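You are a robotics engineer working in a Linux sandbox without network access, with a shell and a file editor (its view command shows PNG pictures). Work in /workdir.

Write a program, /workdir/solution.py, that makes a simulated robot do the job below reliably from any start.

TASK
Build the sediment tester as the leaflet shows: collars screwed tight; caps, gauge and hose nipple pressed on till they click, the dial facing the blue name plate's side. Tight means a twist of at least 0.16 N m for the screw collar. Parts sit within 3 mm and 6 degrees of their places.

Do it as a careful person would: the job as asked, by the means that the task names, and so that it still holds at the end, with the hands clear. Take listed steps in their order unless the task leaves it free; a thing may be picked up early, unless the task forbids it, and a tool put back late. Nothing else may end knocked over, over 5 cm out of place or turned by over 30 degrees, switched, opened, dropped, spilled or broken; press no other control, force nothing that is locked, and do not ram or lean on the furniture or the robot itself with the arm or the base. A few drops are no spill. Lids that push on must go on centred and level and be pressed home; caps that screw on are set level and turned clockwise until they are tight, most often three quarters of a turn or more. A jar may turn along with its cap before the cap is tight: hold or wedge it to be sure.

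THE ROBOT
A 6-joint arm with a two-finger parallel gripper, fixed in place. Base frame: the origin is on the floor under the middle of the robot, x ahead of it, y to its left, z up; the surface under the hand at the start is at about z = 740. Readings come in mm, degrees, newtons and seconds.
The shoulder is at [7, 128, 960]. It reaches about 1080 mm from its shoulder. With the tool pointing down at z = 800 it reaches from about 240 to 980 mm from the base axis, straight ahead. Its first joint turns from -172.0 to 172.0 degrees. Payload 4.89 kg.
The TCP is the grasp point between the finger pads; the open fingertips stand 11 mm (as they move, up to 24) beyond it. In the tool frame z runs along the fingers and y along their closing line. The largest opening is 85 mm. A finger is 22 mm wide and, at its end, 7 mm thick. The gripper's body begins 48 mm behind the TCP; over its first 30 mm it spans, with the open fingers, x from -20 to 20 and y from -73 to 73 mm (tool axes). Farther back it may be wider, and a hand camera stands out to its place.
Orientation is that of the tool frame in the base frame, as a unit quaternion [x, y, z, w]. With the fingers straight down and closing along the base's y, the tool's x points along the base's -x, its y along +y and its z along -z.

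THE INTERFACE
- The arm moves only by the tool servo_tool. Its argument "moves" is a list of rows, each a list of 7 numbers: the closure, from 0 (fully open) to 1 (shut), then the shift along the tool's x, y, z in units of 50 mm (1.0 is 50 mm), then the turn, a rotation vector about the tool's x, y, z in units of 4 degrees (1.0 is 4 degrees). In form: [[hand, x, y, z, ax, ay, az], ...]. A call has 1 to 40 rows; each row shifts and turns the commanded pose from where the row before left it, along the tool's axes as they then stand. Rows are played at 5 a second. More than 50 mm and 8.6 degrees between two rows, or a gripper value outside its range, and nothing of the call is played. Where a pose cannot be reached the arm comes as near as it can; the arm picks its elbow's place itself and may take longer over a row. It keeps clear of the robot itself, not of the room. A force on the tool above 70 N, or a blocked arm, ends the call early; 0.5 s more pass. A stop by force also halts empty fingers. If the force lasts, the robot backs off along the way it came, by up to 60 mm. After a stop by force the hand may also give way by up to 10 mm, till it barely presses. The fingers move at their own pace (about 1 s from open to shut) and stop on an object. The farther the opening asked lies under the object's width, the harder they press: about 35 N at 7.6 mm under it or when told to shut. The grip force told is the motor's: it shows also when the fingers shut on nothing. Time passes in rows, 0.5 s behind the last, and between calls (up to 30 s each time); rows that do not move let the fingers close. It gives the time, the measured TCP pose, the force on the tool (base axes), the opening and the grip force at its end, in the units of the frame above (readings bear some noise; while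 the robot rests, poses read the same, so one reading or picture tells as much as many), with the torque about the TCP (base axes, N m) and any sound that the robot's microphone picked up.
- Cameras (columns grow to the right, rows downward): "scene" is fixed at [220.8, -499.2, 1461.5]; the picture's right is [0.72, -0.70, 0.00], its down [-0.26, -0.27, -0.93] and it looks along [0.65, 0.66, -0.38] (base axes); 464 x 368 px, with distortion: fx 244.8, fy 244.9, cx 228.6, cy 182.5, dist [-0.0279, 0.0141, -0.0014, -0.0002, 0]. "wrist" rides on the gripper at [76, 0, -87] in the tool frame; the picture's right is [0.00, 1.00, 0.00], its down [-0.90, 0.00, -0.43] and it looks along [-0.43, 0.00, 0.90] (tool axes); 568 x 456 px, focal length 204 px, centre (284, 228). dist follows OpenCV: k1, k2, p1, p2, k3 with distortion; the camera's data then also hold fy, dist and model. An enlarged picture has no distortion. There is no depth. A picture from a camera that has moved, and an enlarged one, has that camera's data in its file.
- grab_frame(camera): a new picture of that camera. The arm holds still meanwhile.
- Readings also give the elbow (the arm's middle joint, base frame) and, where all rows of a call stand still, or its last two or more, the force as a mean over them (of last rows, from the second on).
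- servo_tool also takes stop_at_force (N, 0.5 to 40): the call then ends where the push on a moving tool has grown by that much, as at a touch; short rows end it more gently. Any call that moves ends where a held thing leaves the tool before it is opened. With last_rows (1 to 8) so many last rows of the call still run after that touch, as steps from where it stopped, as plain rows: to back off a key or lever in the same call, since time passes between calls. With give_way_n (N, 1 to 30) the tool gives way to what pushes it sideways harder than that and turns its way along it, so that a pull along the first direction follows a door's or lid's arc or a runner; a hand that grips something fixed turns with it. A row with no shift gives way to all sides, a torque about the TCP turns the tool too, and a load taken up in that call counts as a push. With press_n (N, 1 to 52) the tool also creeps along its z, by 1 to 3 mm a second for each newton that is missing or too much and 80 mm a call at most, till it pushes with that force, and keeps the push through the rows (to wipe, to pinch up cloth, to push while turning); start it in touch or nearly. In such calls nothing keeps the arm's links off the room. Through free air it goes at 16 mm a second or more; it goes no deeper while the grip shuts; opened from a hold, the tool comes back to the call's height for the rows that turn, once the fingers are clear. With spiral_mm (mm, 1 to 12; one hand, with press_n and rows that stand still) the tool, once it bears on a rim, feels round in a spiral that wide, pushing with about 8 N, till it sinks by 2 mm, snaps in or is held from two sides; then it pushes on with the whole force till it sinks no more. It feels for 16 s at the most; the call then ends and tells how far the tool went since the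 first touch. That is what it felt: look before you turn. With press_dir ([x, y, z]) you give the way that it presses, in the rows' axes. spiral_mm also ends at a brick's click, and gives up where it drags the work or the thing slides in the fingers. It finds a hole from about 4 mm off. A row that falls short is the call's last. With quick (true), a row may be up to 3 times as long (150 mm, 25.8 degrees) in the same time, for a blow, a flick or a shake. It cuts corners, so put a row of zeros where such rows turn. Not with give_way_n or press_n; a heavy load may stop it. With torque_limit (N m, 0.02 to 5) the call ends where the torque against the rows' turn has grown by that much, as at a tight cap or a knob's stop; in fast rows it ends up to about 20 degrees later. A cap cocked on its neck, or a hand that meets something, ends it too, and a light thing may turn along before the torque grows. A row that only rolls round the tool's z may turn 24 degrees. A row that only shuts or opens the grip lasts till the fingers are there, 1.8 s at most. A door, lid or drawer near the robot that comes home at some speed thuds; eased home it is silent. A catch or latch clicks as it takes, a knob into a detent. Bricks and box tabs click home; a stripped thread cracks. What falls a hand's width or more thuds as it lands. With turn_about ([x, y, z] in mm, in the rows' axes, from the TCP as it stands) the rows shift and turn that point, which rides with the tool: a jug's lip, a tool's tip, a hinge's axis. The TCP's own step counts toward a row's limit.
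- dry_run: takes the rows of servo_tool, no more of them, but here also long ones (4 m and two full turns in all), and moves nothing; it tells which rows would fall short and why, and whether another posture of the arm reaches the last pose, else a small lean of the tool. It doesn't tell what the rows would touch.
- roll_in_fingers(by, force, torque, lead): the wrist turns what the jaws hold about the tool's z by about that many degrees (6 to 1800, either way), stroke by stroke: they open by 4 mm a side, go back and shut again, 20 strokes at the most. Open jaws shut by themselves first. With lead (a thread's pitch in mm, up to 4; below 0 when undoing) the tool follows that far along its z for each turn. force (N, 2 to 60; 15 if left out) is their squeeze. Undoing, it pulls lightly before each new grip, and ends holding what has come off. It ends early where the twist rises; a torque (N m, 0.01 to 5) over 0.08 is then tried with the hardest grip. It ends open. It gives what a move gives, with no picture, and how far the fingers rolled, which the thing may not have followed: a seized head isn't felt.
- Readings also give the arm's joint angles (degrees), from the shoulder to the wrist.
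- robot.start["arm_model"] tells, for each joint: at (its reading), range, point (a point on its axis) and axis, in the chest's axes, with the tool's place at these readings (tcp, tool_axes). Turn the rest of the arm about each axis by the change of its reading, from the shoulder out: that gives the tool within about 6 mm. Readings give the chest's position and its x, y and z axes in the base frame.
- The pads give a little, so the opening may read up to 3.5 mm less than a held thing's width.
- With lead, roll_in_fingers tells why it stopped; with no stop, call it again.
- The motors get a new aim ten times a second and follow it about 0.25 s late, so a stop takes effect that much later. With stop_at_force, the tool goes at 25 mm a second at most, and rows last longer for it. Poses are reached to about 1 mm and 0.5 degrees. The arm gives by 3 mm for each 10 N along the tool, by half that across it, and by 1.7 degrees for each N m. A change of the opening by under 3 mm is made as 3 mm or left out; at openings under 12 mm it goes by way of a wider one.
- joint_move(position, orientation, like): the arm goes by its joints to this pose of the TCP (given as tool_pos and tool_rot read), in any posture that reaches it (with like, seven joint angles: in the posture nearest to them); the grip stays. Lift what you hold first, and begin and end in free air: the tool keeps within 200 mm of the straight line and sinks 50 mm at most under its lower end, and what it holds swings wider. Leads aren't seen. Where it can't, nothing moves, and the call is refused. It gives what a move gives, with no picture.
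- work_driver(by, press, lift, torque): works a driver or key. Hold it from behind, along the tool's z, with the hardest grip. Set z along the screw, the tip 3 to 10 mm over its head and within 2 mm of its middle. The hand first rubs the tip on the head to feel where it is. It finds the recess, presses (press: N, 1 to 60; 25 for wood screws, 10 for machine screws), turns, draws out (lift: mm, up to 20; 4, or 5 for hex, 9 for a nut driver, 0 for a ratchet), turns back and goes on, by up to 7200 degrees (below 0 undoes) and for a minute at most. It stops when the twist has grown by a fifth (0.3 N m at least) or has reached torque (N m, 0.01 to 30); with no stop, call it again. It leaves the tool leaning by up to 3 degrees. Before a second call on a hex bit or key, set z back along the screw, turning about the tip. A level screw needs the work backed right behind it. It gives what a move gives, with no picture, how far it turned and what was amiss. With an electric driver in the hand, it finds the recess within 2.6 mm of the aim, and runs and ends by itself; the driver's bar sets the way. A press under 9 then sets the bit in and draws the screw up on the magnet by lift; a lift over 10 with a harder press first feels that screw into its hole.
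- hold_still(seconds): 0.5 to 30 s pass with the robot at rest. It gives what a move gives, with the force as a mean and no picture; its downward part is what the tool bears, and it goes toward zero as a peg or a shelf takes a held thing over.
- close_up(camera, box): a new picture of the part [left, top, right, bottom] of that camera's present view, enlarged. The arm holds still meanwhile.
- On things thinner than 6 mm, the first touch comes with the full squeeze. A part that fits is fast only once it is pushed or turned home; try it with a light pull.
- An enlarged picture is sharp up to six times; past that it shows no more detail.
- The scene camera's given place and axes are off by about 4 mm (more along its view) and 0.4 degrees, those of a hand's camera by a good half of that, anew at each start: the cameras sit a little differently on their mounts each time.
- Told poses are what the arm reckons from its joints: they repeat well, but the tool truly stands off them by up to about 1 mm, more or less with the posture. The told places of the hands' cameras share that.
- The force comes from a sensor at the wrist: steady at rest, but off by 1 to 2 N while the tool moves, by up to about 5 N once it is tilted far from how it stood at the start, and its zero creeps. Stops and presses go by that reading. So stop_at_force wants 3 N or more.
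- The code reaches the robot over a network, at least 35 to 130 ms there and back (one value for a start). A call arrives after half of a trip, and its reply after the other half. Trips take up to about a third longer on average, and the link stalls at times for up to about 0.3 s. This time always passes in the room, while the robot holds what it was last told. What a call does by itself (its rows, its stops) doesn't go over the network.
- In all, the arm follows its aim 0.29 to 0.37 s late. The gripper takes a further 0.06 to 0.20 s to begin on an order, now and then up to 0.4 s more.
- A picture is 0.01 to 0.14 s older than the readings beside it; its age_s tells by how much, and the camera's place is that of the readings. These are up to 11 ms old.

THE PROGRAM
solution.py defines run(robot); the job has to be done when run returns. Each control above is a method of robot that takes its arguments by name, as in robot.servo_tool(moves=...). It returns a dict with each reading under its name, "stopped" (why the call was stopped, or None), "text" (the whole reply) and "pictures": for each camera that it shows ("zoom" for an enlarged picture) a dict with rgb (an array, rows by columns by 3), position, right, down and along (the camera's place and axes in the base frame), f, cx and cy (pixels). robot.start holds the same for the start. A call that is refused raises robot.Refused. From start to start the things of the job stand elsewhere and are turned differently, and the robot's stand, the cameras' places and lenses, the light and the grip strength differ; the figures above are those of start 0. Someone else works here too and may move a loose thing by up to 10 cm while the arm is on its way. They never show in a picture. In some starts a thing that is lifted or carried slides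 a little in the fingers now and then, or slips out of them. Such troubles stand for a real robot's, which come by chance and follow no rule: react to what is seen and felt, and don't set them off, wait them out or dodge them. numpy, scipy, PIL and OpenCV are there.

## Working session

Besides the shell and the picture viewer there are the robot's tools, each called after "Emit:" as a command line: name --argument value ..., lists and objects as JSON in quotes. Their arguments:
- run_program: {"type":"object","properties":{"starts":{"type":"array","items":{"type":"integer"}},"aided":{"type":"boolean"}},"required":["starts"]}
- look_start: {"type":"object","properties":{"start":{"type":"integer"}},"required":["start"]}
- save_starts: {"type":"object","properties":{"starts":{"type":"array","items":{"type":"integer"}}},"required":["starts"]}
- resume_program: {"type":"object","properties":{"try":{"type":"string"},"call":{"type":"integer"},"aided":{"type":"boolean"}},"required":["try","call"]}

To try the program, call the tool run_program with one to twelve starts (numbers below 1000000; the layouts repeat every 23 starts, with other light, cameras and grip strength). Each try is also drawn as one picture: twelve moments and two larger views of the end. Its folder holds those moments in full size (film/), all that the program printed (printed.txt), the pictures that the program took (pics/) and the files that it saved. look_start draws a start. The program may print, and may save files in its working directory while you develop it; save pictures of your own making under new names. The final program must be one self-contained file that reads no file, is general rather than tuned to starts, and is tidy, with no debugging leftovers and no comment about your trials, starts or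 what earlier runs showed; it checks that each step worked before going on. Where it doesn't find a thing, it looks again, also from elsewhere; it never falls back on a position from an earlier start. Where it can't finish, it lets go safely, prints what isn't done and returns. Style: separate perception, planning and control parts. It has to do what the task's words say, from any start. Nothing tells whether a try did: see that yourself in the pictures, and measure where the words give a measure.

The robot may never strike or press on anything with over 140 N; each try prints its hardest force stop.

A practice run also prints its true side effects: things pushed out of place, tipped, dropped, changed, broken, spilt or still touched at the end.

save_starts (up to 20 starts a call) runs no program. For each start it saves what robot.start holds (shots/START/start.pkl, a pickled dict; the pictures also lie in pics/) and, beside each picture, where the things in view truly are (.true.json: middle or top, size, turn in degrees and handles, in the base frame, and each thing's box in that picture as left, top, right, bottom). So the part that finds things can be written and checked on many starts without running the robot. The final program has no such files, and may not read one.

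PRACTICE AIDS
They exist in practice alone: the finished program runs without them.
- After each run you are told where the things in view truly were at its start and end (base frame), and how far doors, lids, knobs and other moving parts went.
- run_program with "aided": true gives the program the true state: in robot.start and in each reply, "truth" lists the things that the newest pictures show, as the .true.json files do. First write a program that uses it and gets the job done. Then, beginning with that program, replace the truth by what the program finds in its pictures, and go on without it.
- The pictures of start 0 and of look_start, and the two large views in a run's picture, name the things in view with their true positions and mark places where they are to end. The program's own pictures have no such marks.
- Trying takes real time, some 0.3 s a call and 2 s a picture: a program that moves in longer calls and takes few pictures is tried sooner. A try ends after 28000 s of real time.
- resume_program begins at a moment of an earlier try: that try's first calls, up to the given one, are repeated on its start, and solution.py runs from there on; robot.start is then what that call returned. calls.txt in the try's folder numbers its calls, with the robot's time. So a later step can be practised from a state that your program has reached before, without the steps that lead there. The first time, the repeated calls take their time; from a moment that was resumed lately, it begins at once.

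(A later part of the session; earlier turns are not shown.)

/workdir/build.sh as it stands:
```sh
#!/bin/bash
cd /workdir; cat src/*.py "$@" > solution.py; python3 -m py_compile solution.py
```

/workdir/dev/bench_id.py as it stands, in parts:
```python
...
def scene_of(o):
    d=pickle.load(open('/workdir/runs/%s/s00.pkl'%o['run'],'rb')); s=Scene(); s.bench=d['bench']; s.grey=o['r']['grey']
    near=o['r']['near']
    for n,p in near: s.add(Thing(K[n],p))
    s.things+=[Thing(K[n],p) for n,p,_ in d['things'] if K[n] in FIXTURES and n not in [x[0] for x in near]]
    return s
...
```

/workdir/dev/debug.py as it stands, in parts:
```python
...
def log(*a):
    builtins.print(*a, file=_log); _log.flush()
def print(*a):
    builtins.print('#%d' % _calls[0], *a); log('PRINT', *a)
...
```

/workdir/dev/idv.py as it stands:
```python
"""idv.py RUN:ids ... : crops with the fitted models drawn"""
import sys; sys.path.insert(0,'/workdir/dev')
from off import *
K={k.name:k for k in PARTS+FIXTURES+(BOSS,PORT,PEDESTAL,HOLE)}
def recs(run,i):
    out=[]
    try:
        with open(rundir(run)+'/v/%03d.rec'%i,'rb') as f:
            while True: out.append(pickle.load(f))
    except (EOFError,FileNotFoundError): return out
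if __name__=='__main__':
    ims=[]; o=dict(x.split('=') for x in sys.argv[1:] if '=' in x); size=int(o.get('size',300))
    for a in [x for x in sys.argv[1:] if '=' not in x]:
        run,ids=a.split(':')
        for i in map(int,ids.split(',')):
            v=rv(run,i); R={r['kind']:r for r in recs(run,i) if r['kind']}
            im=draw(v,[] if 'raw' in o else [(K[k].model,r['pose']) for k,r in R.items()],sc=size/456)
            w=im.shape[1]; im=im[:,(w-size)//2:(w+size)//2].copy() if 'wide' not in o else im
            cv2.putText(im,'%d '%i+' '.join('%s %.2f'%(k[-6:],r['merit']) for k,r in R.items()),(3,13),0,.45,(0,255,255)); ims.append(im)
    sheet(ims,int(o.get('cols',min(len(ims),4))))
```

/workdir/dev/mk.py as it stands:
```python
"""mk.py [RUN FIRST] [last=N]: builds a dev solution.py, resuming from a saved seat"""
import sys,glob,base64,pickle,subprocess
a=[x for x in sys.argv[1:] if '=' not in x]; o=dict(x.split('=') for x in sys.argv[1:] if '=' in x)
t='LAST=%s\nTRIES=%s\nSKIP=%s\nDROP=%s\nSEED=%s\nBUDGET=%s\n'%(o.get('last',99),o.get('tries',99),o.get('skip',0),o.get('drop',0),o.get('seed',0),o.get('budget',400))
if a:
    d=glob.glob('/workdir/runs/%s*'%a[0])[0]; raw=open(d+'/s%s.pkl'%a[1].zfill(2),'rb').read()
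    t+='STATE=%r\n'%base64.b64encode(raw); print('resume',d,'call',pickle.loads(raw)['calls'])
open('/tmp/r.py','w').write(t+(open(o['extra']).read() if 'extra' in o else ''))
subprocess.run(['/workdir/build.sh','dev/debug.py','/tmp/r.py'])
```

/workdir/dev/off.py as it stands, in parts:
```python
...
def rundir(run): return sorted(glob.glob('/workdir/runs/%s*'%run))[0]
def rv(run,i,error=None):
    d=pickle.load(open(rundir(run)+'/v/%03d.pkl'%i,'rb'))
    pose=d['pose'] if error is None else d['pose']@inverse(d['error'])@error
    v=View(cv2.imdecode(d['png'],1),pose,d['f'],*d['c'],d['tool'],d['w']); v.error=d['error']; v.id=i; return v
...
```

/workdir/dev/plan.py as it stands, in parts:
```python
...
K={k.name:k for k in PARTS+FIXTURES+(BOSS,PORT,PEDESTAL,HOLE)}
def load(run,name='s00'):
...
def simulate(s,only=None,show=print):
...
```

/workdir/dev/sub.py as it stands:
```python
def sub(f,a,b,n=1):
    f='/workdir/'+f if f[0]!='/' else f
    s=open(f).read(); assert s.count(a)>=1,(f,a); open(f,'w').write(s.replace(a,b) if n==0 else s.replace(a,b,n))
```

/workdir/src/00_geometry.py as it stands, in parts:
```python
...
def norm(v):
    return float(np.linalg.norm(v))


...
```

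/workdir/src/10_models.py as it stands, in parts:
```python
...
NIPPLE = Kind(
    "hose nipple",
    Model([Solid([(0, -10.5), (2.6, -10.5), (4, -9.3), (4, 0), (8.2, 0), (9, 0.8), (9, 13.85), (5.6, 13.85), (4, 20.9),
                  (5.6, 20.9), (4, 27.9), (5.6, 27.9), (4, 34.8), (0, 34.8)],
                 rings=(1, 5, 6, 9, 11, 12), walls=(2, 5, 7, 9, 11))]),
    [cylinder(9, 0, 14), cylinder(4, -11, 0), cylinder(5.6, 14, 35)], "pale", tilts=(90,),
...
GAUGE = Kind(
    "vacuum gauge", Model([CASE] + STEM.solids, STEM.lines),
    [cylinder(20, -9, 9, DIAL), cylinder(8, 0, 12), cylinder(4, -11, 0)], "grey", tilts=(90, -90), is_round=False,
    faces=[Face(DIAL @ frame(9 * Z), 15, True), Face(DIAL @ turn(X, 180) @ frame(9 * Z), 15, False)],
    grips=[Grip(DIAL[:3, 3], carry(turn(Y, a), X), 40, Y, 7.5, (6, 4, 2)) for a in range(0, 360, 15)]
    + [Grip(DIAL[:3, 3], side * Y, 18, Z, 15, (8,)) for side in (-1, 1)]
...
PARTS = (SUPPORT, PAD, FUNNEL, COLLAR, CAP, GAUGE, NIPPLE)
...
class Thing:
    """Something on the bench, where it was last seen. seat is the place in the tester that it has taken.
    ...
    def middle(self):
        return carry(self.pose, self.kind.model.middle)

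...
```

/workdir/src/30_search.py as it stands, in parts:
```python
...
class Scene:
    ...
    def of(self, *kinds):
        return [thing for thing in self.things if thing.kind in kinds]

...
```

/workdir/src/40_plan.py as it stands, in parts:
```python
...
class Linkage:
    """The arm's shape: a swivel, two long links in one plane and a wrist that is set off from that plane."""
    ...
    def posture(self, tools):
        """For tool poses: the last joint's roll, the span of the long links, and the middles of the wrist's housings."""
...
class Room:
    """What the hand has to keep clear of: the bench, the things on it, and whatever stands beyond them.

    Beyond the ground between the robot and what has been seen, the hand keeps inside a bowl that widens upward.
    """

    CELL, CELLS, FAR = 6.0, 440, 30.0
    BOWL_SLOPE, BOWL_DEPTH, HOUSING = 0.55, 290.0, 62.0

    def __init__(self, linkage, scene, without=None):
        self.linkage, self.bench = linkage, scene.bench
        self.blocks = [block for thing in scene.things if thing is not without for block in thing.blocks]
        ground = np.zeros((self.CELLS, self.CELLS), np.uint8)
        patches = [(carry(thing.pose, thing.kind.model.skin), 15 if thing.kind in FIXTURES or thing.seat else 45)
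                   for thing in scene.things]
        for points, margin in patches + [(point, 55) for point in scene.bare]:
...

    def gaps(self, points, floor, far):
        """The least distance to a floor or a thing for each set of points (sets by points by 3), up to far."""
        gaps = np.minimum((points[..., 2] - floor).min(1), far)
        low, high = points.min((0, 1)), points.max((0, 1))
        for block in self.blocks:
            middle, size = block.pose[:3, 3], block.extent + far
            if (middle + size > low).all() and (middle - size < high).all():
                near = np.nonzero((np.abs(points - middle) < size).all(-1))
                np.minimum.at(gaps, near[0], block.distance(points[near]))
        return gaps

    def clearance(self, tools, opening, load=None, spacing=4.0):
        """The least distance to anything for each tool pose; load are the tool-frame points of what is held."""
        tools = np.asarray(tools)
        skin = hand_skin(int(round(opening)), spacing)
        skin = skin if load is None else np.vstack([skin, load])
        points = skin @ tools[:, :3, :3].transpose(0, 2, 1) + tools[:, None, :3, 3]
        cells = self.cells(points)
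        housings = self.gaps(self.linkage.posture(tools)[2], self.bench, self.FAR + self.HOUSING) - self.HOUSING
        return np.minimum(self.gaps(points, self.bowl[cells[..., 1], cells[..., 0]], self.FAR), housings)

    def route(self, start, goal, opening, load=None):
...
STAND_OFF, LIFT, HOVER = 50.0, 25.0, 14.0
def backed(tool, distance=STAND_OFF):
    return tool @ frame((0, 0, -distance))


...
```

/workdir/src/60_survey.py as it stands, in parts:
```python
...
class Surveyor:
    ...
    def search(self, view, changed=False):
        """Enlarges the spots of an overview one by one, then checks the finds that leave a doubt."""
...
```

```bash
cd /workdir && cat dev/plan.py | head -40; python3 - <<'E'
import pickle
d=pickle.load(open('/workdir/shots/22/start.pkl','rb'))
print(d['arm_model'])
E
cat > /tmp/p.py <<'E'
import sys; sys.path.insert(0,'/workdir/dev')
from idv import *
for run,i,name in (('049_start137',121,'s15'),('049_start137',123,'s15')):
    st=pickle.load(open(rundir(run)+'/%s.pkl'%name,'rb')); L=Linkage.__new__(Linkage); L.__dict__.update(st['link']); print(L.__dict__)
    v=rv(run,i); tool=backed(v.tool,-STAND_OFF)
    print(tool, L.posture(tool))
    for n,p,s in st['things']:
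        if n in('dust cap','manifold','funnel board','pad board'): print(n,p[:3,3])
E
python3 /tmp/p.py; sed -n 175,340p src/40_plan.py
```

```text
import sys,time; sys.path.insert(0,'/workdir/dev')
from off import *
K={k.name:k for k in PARTS+FIXTURES+(BOSS,PORT,PEDESTAL,HOLE)}
def load(run,name='s00'):
    d=pickle.load(open(glob.glob('/workdir/runs/%s*'%run)[0]+'/%s.pkl'%name,'rb'))
    s=Scene(); s.bench=d['bench']; s.grey=d['grey']; s.bare=d['bare'].astype(float); s.bare=s.bare[np.linalg.norm(s.bare[:,:2],axis=1)<820]
    s.things=[Thing(K[n],p) for n,p,_ in d['things']]; s.seats=seats_on(s.of(MANIFOLD)[0])
    for t,(_,_,i) in sorted(zip(s.things,d['things']),key=lambda x:x[1][2] or 0):
        if i is not None: s.seats[i].fill(t); s.seats[i].done=True
    for t,f in zip(s.things,d.get('flags',())): t.propped,t.trusted=f
    L=Linkage.__new__(Linkage); L.__dict__.update(d['link']); s.L=L
    return s,d
def desc(L,st):
    t=st.tool
    return 'lean %2.0f roll %4.0f open %.0f c %.1f'%(angle_between(t[:3,2],-Z),L.roll(t),st.opening,st.cost)
def tell(L,p):
    if not p: return 'NONE'
    t=p.thing
    return '%-13s %s tilt %3.0f %s c%.1f H %s %s | %s | %s'%(t.kind.name,np.round(t.middle),t.tilt,'seat' if p.places.final else 'hole' if p.places.seat else 'park',p.cost,np.round(p.held[:3,3]),np.round(p.held[:3,2],1),desc(L,p.take),desc(L,p.leave))
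def simulate(s,only=None,show=print):
    L=s.L; P=Planner(s,L); ok=True
    for seat in s.open_seats:
        if only and seat.kind not in only:
            t=s.loose(seat.kind)[0]; t.pose=shifted(seat.pose,-5.9*Z*(t.kind is COLLAR)); seat.fill(t); continue
        for n in range(5):
            seat.tries+=1; t0=time.time(); p=P.next_transfer(seat); show('%.0fs'%(time.time()-t0),tell(L,p))
            if not p: ok=False; break
            t=p.thing; t.pose=p.leave.tool@p.held
            if p.places.final: seat.fill(t); t.pose=shifted(seat.pose,-5.9*Z*(t.kind is COLLAR)); break
        else: ok=False
    return ok
{'at': [-29.22, 9.38, 0.0, 96.6, 105.91, 89.98, -29.31], 'range': [[-170.0, 170.0], [-95.0, 112.0], [0.0, 0.0], [2.0, 164.0], [-66.0, 273.0], [-170.0, 170.0], [-175.0, 175.0]], 'point': [[60.0, 0.0, 0.0], [127.4, 120.4, 0.0], [127.4, 120.4, 0.0], [123.8, -27.7, 419.3], [452.7, -211.7, 311.4], [514.7, -100.8, 311.4], [601.9, -149.6, 211.3]], 'axis': [[0.0, 0.0, 1.0], [0.4882, 0.8727, 0.0], [0.0, 0.0, 0.0], [0.4882, 0.8727, 0.0], [-0.4882, -0.8727, 0.0], [-0.8727, 0.4882, 0.0011], [-0.0009, 0.0008, -1.0]], 'slides': [False, False, False, False, False, False, False], 'tcp': [601.8, -149.5, 69.3], 'tool_axes': [[-1.0, -0.0015, 0.0009], [-0.0015, 1.0, 0.0008], [-0.0009, 0.0008, -1.0]]}
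{'base': array([ 59.9,   0. , 960.1]), 'reach': 808.0030322008937, 'offset': np.float64(134.00151000000005), 'link': 99.88541768066338, 'hand': 242.08004795013272}
[[  0.44  -0.53   0.72 705.92]
 [ -0.27  -0.85  -0.46  -8.76]
 [  0.86   0.01  -0.52 763.87]
 [  0.     0.     0.     1.  ]] (np.float64(-164.75171059118543), np.float64(434.5271680128562), array([[474.41, 106.1 , 806.17],
       [465.31, -27.59, 806.17]]))
funnel board [898.25  -0.14 739.94]
manifold [696.03 259.74 739.77]
pad board [441.12 443.83 739.98]
dust cap [696.33 260.21 893.07]
dust cap [751.69 189.63 893.05]
dust cap [640.8  330.67 894.08]
{'base': array([ 59.9,   0. , 960.1]), 'reach': 808.0030322008937, 'offset': np.float64(134.00151000000005), 'link': 99.88541768066338, 'hand': 242.08004795013272}
[[  0.44  -0.53   0.72 706.75]
 [ -0.26  -0.85  -0.46  -8.12]
 [  0.86   0.02  -0.51 764.72]
 [  0.     0.     0.     1.  ]] (np.float64(-165.3012408473789), np.float64(435.788571909343), array([[475.52, 107.47, 806.54],
       [466.89, -26.25, 806.54]]))
funnel board [898.25  -0.14 739.94]
manifold [696.03 259.74 739.77]
pad board [441.12 443.83 739.98]
dust cap [696.33 260.21 893.07]
dust cap [751.69 189.63 893.05]
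dust cap [640.8  330.67 894.08]

holds_of = functools.lru_cache(maxsize=None)(Holds)


class Places:
    """Poses in which a part may be left, with their costs. It comes down into them from rise mm above.

    seat is the seat that they lie at, if any; final tells whether the part is to stay there.
    """

    def __init__(self, poses, costs, rise, seat=None, final=False):
        self.poses, self.costs, self.rise, self.seat, self.final = np.array(poses), np.array(costs, float), rise, seat, final


class Stop:
    """A tool pose at which a part is taken or left, with the opening to use there and its cost."""

    def __init__(self, tool, opening, cost):
        self.tool, self.opening, self.cost = tool, opening, cost


class Transfer:
    """A plan to move a thing: its pose in the tool frame, the grip, and the stops where it is taken and left."""

    def __init__(self, thing, places, held, grip, take, leave, cost):
        self.thing, self.places, self.held, self.grip = thing, places, held, grip
        self.take, self.leave, self.cost = take, leave, cost


STAND_OFF, LIFT, HOVER = 50.0, 25.0, 14.0


def backed(tool, distance=STAND_OFF):
    return tool @ frame((0, 0, -distance))


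def stop_costs(linkage, tools, rise):
    """How awkward tool poses are, with the ways up and back from them; a camera below the hand sees badly."""
    strain = np.max([linkage.strain(poses) for poses in (tools, tools + frame(rise * Z) - np.eye(4), backed(tools))], 0)
    return strain + 4 * np.maximum(-tools[..., 2, 0], 0)


def best_stop(room, tools, costs, width, rise, ceiling):
    """The cheapest of the tool poses where the open hand can come and go and the shut one can rise."""
    order = [i for i in np.argsort(costs) if costs[i] < ceiling]
    best, tries = None, 6
    for index, rough in zip(order, room.clearance(tools[order], width + 4, spacing=12.0) if order else []):
        tool = tools[index]
        if rough < 0.8 or costs[index] + 3 / min(rough, 10) >= ceiling or not tries:
            continue
        tries -= best is not None
        shut = room.clearance([shifted(tool, up * Z) for up in (0, rise / 3, 2 * rise / 3, rise)], width).min()
        for play in (14, 9, 5) if shut > 0.8 else ():
            gap = min(shut, room.clearance([backed(tool, back) for back in (0, 15, 32, STAND_OFF)], width + play).min())
            cost = costs[index] + 3 / min(gap, 10) + 5 / play if gap > 0.8 else np.inf
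            if cost < ceiling:
                best, ceiling = Stop(tool, width + play, cost), cost
            if gap >= min(shut, 10):
                break
    return best


def plan_leave(room, held, width, places, ceiling=40.0):
    """The cheapest stop at which a part that is held so can be left in one of the places; or None."""
    tools = places.poses @ inverse(held)
    return best_stop(room, tools, stop_costs(room.linkage, tools, places.rise) + places.costs, width, places.rise, ceiling)


def plan_transfer(room, thing, places, tried, ceiling):
    """The cheapest way to bring a thing into one of the places, shunning tool poses that were tried; or None."""
    holds, linkage = holds_of(thing.kind), room.linkage
    starts = thing.pose @ thing.kind.spins
    steep = -np.cos(np.radians(linkage.LEAN_LIMIT))
    usable = np.nonzero(((starts[:, 2, :3] @ holds.inverses[:, :3, 2].T).min(0) < steep)
                        & ((places.poses[:, 2, :3] @ holds.inverses[:, :3, 2].T).min(0) < steep))[0]
    takes = starts @ holds.inverses[usable, None]
    take_costs = stop_costs(linkage, takes, LIFT)
    for tool in tried:
        if norm(tool[:3, 3] - thing.middle) < 60:
            take_costs += 2 * (np.linalg.norm((takes - tool) * [20, 20, 20, 1], axis=(2, 3)) < 12)
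    leave_costs = (stop_costs(linkage, places.poses @ holds.inverses[usable, None], places.rise) + places.costs).min(1)
    least = 3 / 10 + 5 / 14
    bounds = holds.costs[usable] + take_costs.min(1) + leave_costs + 2 * least
    best, tries = None, 12
    for i in np.argsort(bounds):
        index, width = usable[i], holds.grips[usable[i]].width
        if bounds[i] >= ceiling - 0.3 or not tries:
            break
        left = ceiling - holds.costs[index]
        take = best_stop(room, takes[i], take_costs[i], width, LIFT, left - leave_costs[i] - least)
        if take and holds.fits_hand(index):
            tries -= best is not None
            leave = plan_leave(room, holds.poses[index], width, places, left - take.cost)
            if leave:
                ceiling = holds.costs[index] + take.cost + leave.cost
                best = Transfer(thing, places, holds.poses[index], holds.grips[index], take, leave, ceiling)
    return best


class Planner:
    """Chooses the next move toward filling a seat."""

    EASY, HARD = 13.0, 26.0

    def __init__(self, scene, linkage):
        self.scene, self.linkage, self.tried = scene, linkage, []

    def room(self, without=None):
        return Room(self.linkage, self.scene, without)

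    @staticmethod
    def seat_places(seat):
        """The seat itself; a gauge may go in somewhat askew, as it is turned true before it is pressed home."""
        angles = np.array([0, -10, 10, -20, 20]) if seat.kind is GAUGE else np.arange(0, 360, 15)
        costs = np.abs(angles) / 10 * (seat.kind is GAUGE)
        return Places([seat.release @ turn(Z, angle) for angle in angles], costs, seat.fitting.clear + HOVER, seat, True)

    @staticmethod
    def holder_places(holder):
        angles = np.arange(0, 360, 15)
        return Places([holder.pose @ turn(Z, angle) for angle in angles], 0 * angles, holder.fitting.clear + HOVER, holder)

    def bench_places(self, thing, rests):
        """Free spots of the bench, with the part in the most upright of these rests and its head toward the robot."""
        scene, base = self.scene, self.linkage.base
        others = [block for other in scene.things if other is not thing for block in other.blocks]
        spots = np.array([(x, y, scene.bench) for x, y, _ in scene.bare]).reshape(-1, 3)
        gaps = np.min([block.distance(spots + 10 * Z) for block in others], 0)
        costs = (np.linalg.norm(spots - thing.middle, axis=1) / 200 + np.abs(np.linalg.norm(spots - base, axis=1) - 650) / 100
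                 + 150 / np.clip(gaps, 1, 150))
        chosen = []
        for i in np.argsort(costs):
            if len(chosen) < 3 and gaps[i] > 60 and norm(spots[i] - thing.middle) > 30 and all(norm(spots[i] - spots[j]) > 70 for j in chosen):
                chosen.append(i)
        poses, pose_costs = [], []
        for i, rest, yaw in itertools.product(chosen, rests, range(0, 360, 20)):
            pose = turn(Z, yaw) @ rest
            pose = shifted(pose, spots[i] - flat(carry(pose, thing.kind.model.middle)))
            cost = costs[i] - costs[chosen[0]] + angle_between(pose[:3, 2], Z) / 30 + 2 * pose[:3, 2] @ unit(flat(spots[i] - base))
            poses += list(pose @ thing.kind.spins[::2])
            pose_costs += [cost + 2] * len(thing.kind.spins[::2])
        return Places(poses, pose_costs, LIFT) if poses else None

    def options(self, seat, thing):
        """The places that a part may be brought to, best first, each with the most that the move may cost."""
        yield self.seat_places(seat), self.EASY + seat.tries
        for holder in self.scene.holders(seat.kind)[::(-1) ** seat.tries]:
            yield thing.tilt > 30 and self.holder_places(holder), self.HARD
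        yield self.seat_places(seat), self.HARD
        for most_tilt in (thing.tilt - 30, thing.tilt + 30):
            yield self.bench_places(thing, [rest for rest in thing.kind.rests if angle_between(rest[:3, 2], Z) < most_tilt]), self.HARD
        yield self.bench_places(thing, [thing.kind.set_down(placed(thing.pose, (0, 0, 0)))]), self.HARD

    def next_transfer(self, seat):
        """A move of a loose part into the seat, or else to where it can be taken better; or None."""
        loose = sorted(self.scene.loose(seat.kind), key=lambda thing: norm(thing.middle - seat.pose[:3, 3]))
        for stage in zip(*(self.options(seat, thing) for thing in loose)):
            for thing, (places, ceiling) in zip(loose, stage):
                transfer = places and plan_transfer(self.room(thing), thing, places, self.tried, ceiling)
                if transfer:
                    return transfer
        return None
```

View /workdir/runs/049_start137/film/10_1176s.png

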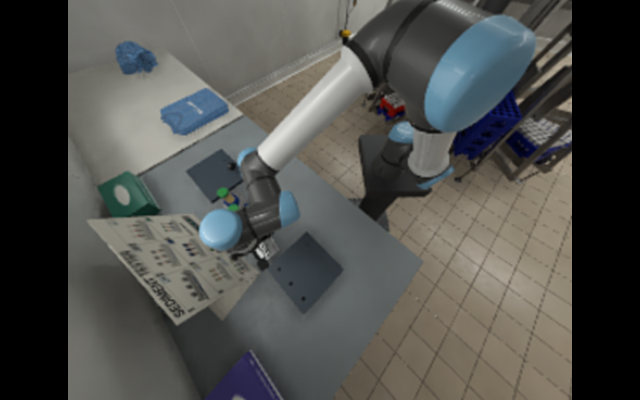

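```bash
cd /workdir && cat dev/simall.py; cat > /tmp/sa.py <<'E'
import sys,os; sys.path.insert(0,'/workdir/dev')
from plan import *
runs=[r for g in sys.argv[2:] for r in sorted(glob.glob('/workdir/runs/'+g)) if os.path.exists(r+'/s00.pkl')]
for r in runs:
    s,d=load(os.path.basename(r)); out=[]
    kinds=[k for k in PARTS if any(w in k.name for w in sys.argv[1].split(','))]
    def show(t,x): 
        import re
        m=re.search(r'(seat|hole|park) c(\S+).*lean +(\d+).*lean +(\d+)',x); out.append('NONE' if not m else '%s:%s%s(%s,%s)'%(x.split()[1][:3],m[1][0],m[2],m[3],m[4]))
    try: ok=simulate(s,kinds,show)
    except Exception as e: ok=repr(e)
    print(os.path.basename(r)[4:],ok,*out,flush=True)
E
(OMP_NUM_THREADS=1 timeout 550 python3 /tmp/sa.py gauge,nipple '049_*' > /tmp/a1.txt &  OMP_NUM_THREADS=1 timeout 550 python3 /tmp/sa.py gauge,nipple '045_*' > /tmp/a2.txt; wait); cat /tmp/a1.txt /tmp/a2.txt
```

```text
import sys; sys.path.insert(0,'/workdir/dev')
from plan import *
from multiprocessing import Pool
RUNS={**{n:'041_start%d'%n for n in range(1,9)},**{n:'043_start%d'%n for n in range(9,21)}}
only=[K[k] for k in K if k.split()[-1] in sys.argv[1].split(',')]
def one(n):
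    s,d=load(RUNS[n]+'/'*0 if n!=1 else '041_start1','s00'); out=[]
    ok=simulate(s,only,lambda *a: out.append(' '.join(a)))
    m=s.of(MANIFOLD)[0]
    return 'start %d %s manifold %s yaw %.0f\n  '%(n,'OK' if ok else 'FAIL',m.middle[:2].round(),bearing(m.pose[:3,0]))+'\n  '.join(out)
with Pool(2) as p:
    for t in p.imap(one,[int(a) for a in sys.argv[2:]] or list(RUNS)): print(t,flush=True)
start129 True gau:s13.5(46,47) nip:s13.3(60,30)
start130 True gau:h15.3(31,61) gau:s4.8(7,7) nip:p6.2(0,0) nip:s14.6(52,37)
start131 True gau:h13.1(28,60) gau:s3.3(7,7) nip:p5.8(1,0) nip:h17.3(45,45) nip:s4.2(7,8)
start132 True gau:h14.7(32,61) gau:s3.3(7,7) nip:s15.3(53,37)
start133 True gau:h12.5(46,47) gau:s3.1(8,7) nip:p13.5(0,0) nip:h17.2(45,45) nip:s4.2(7,8)
start134 True gau:p12.9(2,0) gau:h12.1(52,37) gau:s3.3(7,7) nip:p5.4(0,0) nip:s14.6(52,37)
start135 True gau:s13.7(38,54) nip:h17.0(45,45) nip:s4.2(8,7)
start136 True gau:h14.1(39,54) gau:s3.1(7,8) nip:h17.6(45,45) nip:s4.2(8,8)
start137 True gau:h14.8(59,41) gau:s3.2(7,7) nip:p5.8(0,0) nip:s14.7(52,37)
start138 True gau:p10.0(3,0) gau:s13.9(45,45) nip:p14.4(0,0) nip:p5.4(0,0) nip:s14.7(52,38)
start139 True gau:p8.5(10,7) gau:h12.2(52,40) gau:s4.6(8,8) nip:p12.3(0,0) nip:h17.3(45,45) nip:s4.3(7,8)
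start1 True gau:s13.2(54,40) nip:h17.1(45,45) nip:s4.3(7,7)
start10 True gau:p8.0(9,7) gau:s13.3(52,47) nip:h17.4(45,45) nip:s4.2(7,7)
start11 True gau:s13.2(54,40) nip:h17.1(45,45) nip:s4.3(7,7)
start12 True gau:h12.7(39,54) gau:s3.4(7,7) nip:p5.7(0,0) nip:h17.3(45,45) nip:s4.2(7,8)
start2 True gau:s13.2(38,54) nip:p5.4(0,0) nip:h17.2(45,45) nip:s4.2(7,7)
start3 False gau:h13.6(36,54) gau:s4.6(8,8) NONE
start4 True gau:p8.1(1,0) gau:s13.9(52,38) nip:p5.9(0,0) nip:s14.8(52,37)
start5 False gau:h13.4(42,47) gau:s4.6(8,8) NONE
start6 True gau:s12.4(51,40) nip:p11.8(0,0) nip:h17.3(45,45) nip:s4.8(7,7)
start7 True gau:h16.1(61,52) gau:s3.2(7,8) nip:s13.7(61,30)
start8 True gau:p9.9(1,0) gau:s13.6(52,38) nip:h18.5(45,45) nip:s4.2(7,7)
start9 True gau:s13.1(53,40) nip:p7.0(0,0) nip:h17.3(45,45) nip:s6.3(8,7)
```

```bash
cd /workdir && cat > /tmp/ed.py <<'E'
import sys; sys.path.insert(0,'/workdir/dev')
from sub import sub
sub('src/40_plan.py','0.55, 290.0, 62.0','0.55, 290.0, 78.0')
sub('src/40_plan.py','''    def gaps(self, points, floor, far):''','''    def floor(self, points):
        cells = self.cells(points)
        return self.bowl[cells[..., 1], cells[..., 0]]

    def gaps(self, points, floor, far):''')
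sub('src/40_plan.py','''        cells = self.cells(points)
        housings = self.gaps(self.linkage.posture(tools)[2], self.bench, self.FAR + self.HOUSING) - self.HOUSING
        return np.minimum(self.gaps(points, self.bowl[cells[..., 1], cells[..., 0]], self.FAR), housings)
''','''        housings = self.linkage.posture(tools)[2]
        return np.minimum(self.gaps(points, self.floor(points), self.FAR),
                          self.gaps(housings, self.floor(housings), self.FAR + self.HOUSING) - self.HOUSING)
''')
E
python3 /tmp/ed.py; (OMP_NUM_THREADS=1 timeout 550 python3 /tmp/sa.py gauge,nipple '049_*' > /tmp/b1.txt &  OMP_NUM_THREADS=1 timeout 550 python3 /tmp/sa.py gauge,nipple '045_*' > /tmp/b2.txt; wait); diff /tmp/a1.txt /tmp/b1.txt; diff /tmp/a2.txt /tmp/b2.txt; python3 - <<'E'
import sys; sys.path.insert(0,'/workdir/dev')
from plan import *
for r in ('045_start3','045_start5'):
    s,d=load(r); print([ (t.kind.name,t.middle.round()) for t in s.of(GAUGE,NIPPLE)])
E
```

```text
2,3c2,3
< start130 True gau:h15.3(31,61) gau:s4.8(7,7) nip:p6.2(0,0) nip:s14.6(52,37)
< start131 True gau:h13.1(28,60) gau:s3.3(7,7) nip:p5.8(1,0) nip:h17.3(45,45) nip:s4.2(7,8)
---
> start130 True gau:h15.3(31,61) gau:s3.2(8,8) nip:p6.2(0,0) nip:p5.4(0,0) nip:h17.4(45,45) nip:s4.4(7,7)
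> start131 True gau:h13.1(28,60) gau:s3.4(7,7) nip:p5.8(1,0) nip:h17.3(45,45) nip:s4.2(7,8)
6c6
< start134 True gau:p12.9(2,0) gau:h12.1(52,37) gau:s3.3(7,7) nip:p5.4(0,0) nip:s14.6(52,37)
---
> start134 True gau:p12.9(2,0) gau:h12.3(45,45) gau:s3.3(7,7) nip:p5.4(0,0) nip:s14.6(52,37)
9,10c9,10
< start137 True gau:h14.8(59,41) gau:s3.2(7,7) nip:p5.8(0,0) nip:s14.7(52,37)
< start138 True gau:p10.0(3,0) gau:s13.9(45,45) nip:p14.4(0,0) nip:p5.4(0,0) nip:s14.7(52,38)
---
> start137 True gau:h15.0(52,47) gau:s3.1(7,7) nip:p5.8(0,0) nip:s14.7(52,37)
> start138 True gau:p10.0(3,0) gau:s13.2(45,45) nip:p14.4(0,0) nip:p5.4(0,0) nip:s14.7(52,38)
1,3c1,3
< start1 True gau:s13.2(54,40) nip:h17.1(45,45) nip:s4.3(7,7)
< start10 True gau:p8.0(9,7) gau:s13.3(52,47) nip:h17.4(45,45) nip:s4.2(7,7)
< start11 True gau:s13.2(54,40) nip:h17.1(45,45) nip:s4.3(7,7)
---
> start1 True gau:s13.4(47,47) nip:h17.1(45,45) nip:s4.3(7,7)
> start10 True gau:p8.0(9,7) gau:s12.9(52,47) nip:h17.4(45,45) nip:s4.2(7,7)
> start11 True gau:s13.4(47,47) nip:h17.1(45,45) nip:s4.3(7,7)
10,11c10,11
< start7 True gau:h16.1(61,52) gau:s3.2(7,8) nip:s13.7(61,30)
< start8 True gau:p9.9(1,0) gau:s13.6(52,38) nip:h18.5(45,45) nip:s4.2(7,7)
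---
> start7 True gau:p10.1(16,15) gau:h12.3(52,40) gau:s3.1(7,8) nip:h17.7(46,45) nip:s4.2(8,8)
> start8 True gau:p9.9(1,0) gau:s13.1(45,45) nip:h18.5(45,45) nip:s4.2(7,7)
[('vacuum gauge', array([726.,  70., 747.]))]
[('vacuum gauge', array([842.,   2., 748.]))]
```

```bash
cd /workdir && (OMP_NUM_THREADS=1 timeout 570 python3 /tmp/sa.py support,pad,funnel,collar,cap '049_*' > /tmp/b1.txt &  OMP_NUM_THREADS=1 timeout 570 python3 /tmp/sa.py support,pad,funnel,collar,cap '045_*' > /tmp/b2.txt; wait); cat /tmp/b1.txt /tmp/b2.txt | sed 's/([0-9]*,[0-9]*)//g; s/[a-z]*:s//g'
```

```text
start129 True 3.9 9.3 3.7 6.3 6.3 6.3 1.7 1.7 1.7 3.3 3.3 3.3 3.8 4.0 4.0
start130 True 4.0 3.9 3.7 6.3 6.3 6.3 2.1 3.2 5.6 3.3 4.5 5.4 4.1 4.0 4.0
start131 True 7.8 3.9 9.6 6.3 6.3 6.3 1.7 2.2 3.2 3.3 3.3 4.4 4.0 4.0 4.0
start132 True 3.9 3.9 3.7 6.3 6.3 6.3 1.7 2.5 3.6 3.3 3.3 5.0 3.9 3.9 4.0
start133 True 7.4 3.9 3.7 6.3 6.3 6.3 1.7 1.7 2.3 3.3 3.3 3.3 4.0 3.9 4.1
start134 True 4.0 3.9 3.7 6.3 6.3 6.3 1.7 1.7 2.1 3.3 3.3 3.3 4.0 4.1 4.1
start135 True 8.5 3.9 3.7 6.3 6.3 6.3 1.7 1.7 2.2 3.3 3.3 3.3 3.9 4.0 4.1
start136 True 3.9 3.9 3.7 6.3 6.3 6.3 1.7 1.7 2.1 3.3 3.3 3.3 3.9 4.0 4.3
start137 True 4.0 8.4 10.1 6.3 6.3 6.3 1.7 2.1 3.1 3.3 3.3 4.4 4.0 4.0 4.0
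start138 KeyError(<Kind object at 0x7f9d5019bb60>) 7.9 NONE NONE 6.3
start139 True 6.4 9.5 3.7 6.3 6.3 6.3 2.0 2.7 4.1 3.3 3.4 5.1 4.0 4.0 4.0
start1 True 4.0 3.9 6.5 6.3 6.3 6.3 1.7 2.6 4.3 3.3 3.4 4.6 4.0 4.0 4.0
start10 True 4.2 3.9 9.9 6.3 6.3 6.3 1.7 1.7 2.2 3.3 3.3 3.3 4.0 4.0 4.0
start11 True 4.0 3.9 6.5 6.3 6.3 6.3 1.7 2.6 4.3 3.3 3.4 4.6 4.0 4.0 4.0
start12 True 4.2 3.9 3.9 6.3 6.3 6.3 2.4 3.5 5.0 3.3 4.5 4.8 4.0 4.0 4.0
start2 True 7.8 4.0 3.7 6.3 6.3 6.3 1.7 1.7 2.1 3.3 3.3 3.3 4.4 4.0 4.0
start3 IndexError('list index out of range') 3.9 3.9 3.7 6.3 6.3 6.3 2.1 2.8 4.4 3.3 3.5 5.1 4.0 4.0 4.0
start4 True 7.5 3.9 3.7 6.3 6.3 6.3 2.2 3.0 4.7 3.3 4.0 4.7 4.1 4.0 4.2
start5 IndexError('list index out of range') 3.9 3.7 sup:p7.4 3.7 6.3 6.3 6.3 1.7 2.4 3.4 3.3 3.3 4.4 4.0 4.0 4.1
start6 True 6.6 3.9 3.7 6.3 6.3 6.3 3.3 3.8 5.1 3.7 4.5 4.6 3.8 3.9 4.0
start7 True 4.0 3.9 3.7 6.3 6.3 6.3 2.1 2.6 3.2 3.3 3.3 3.8 4.0 4.0 3.9
start8 True 3.9 3.9 3.7 6.3 6.3 6.3 2.1 2.7 4.3 3.3 3.4 5.1 4.0 4.0 4.1
start9 True 3.9 9.5 3.7 6.3 6.3 6.3 2.4 3.3 4.9 3.3 4.4 4.8 3.8 3.8 4.2
```

```bash
cd /workdir && cat > dev/chk.py <<'E'
"""chk.py RUNGLOB: compares the surveys of runs with those of the same layouts before"""
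import sys,os,re; sys.path.insert(0,'/workdir/dev')
from plan import *
def things(r):
    d=pickle.load(open(r+'/s00.pkl','rb')); return [Thing(K[n],p) for n,p,_ in d['things'] if n!='pedestal'],d
def layout(r): return int(re.search(r'start(\d+)',r)[1])%23
old=[r for r in sorted(glob.glob('/workdir/runs/0[4-9][0-9]_*')) if os.path.exists(r+'/s00.pkl')]
for r in sorted(glob.glob('/workdir/runs/'+sys.argv[1])):
    L=open(r+'/log.txt').read()
    if not os.path.exists(r+'/s00.pkl'): print(r[-12:],'NO SURVEY'); continue
    T,d=things(r); ref=[t for o in old if o!=r and layout(o)==layout(r) for t in things(o)[0]]
    odd=['%s %s t%.0f'%(t.kind.name,t.middle.round(),t.tilt) for t in T if not any(u.kind is t.kind and norm(u.middle-t.middle)<2.5 and abs(u.tilt-t.tilt)<6 for u in ref)]
    miss=[k.name for k in PARTS if sum(t.kind is k for t in T)<k.count]
    cal=re.findall(r'CAL (\d).*\] (\S+)',L)
    print(r[-12:],'calls',d['calls'],'err',d['error'][:3,3].round(1),'bench %.1f'%d['bench'],[(n,m[:4]) for n,m in cal],'odd',odd,'missing',miss,'wary'*d['wary'])
E
python3 dev/chk.py '049_*'; python3 dev/mk.py last=0
```

```text
049_start128 NO SURVEY
049_start129 calls 73 err [-0.6  0.4 -4.1] bench 739.4 [('7', '0.52')] odd ['pad board [296. 572. 750.] t0'] missing [] 
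049_start130 calls 70 err [ 0.1 -1.9 -1.1] bench 740.2 [('7', '0.55')] odd ['pad board [502. 421. 750.] t0'] missing [] 
049_start131 calls 75 err [-0.4 -1.9  2.2] bench 741.0 [('7', '0.66')] odd [] missing [] 
049_start132 calls 227 err [-0.   0.1  6.2] bench 739.6 [('7', '0.77')] odd ['funnel board [916. -23. 749.] t0'] missing [] 
049_start133 calls 78 err [ 0.3 -1.3 -1.1] bench 740.0 [('7', '0.69')] odd [] missing [] 
049_start134 calls 75 err [1.6 0.6 0.9] bench 739.9 [('6', '0.40')] odd ['pad board [340. 487. 750.] t0'] missing [] 
049_start135 calls 77 err [-1.1 -2.1  1.5] bench 739.6 [('7', '0.60')] odd ['funnel board [851.  49. 750.] t0', 'manifold [605. 304. 783.] t0', 'pad board [364. 529. 750.] t0', 'dust cap [416. 483. 766.] t0', 'pad support [524. 507. 752.] t45', 'dust cap [367. 531. 766.] t0', 'cotton pad [364. 432. 771.] t0', 'cotton pad [316. 480. 771.] t0', 'pad support [418. 582. 758.] t0', 'cotton pad [268. 529. 771.] t0', 'pad support [295. 680. 752.] t0', 'screw collar [903. -18. 774.] t0', 'filter funnel [960.  25. 797.] t0', 'filter funnel [908.  93. 797.] t0', 'filter funnel [857. 161. 797.] t0'] missing [] 
049_start136 calls 70 err [ 0.2  1.6 -2.3] bench 739.3 [('7', '0.58')] odd [] missing [] 
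049_start137 calls 71 err [-0.8 -2.5  1.8] bench 739.9 [('7', '0.65')] odd ['funnel board [898.  -0. 750.] t0'] missing [] 
049_start138 calls 76 err [ 1.  -2.9 -0.2] bench 739.8 [('7', '0.57')] odd ['pad support [489. 505. 773.] t180'] missing [] 
049_start139 calls 75 err [ 0.3 -0.7 -2.3] bench 740.6 [('7', '0.55')] odd [] missing [] 
```

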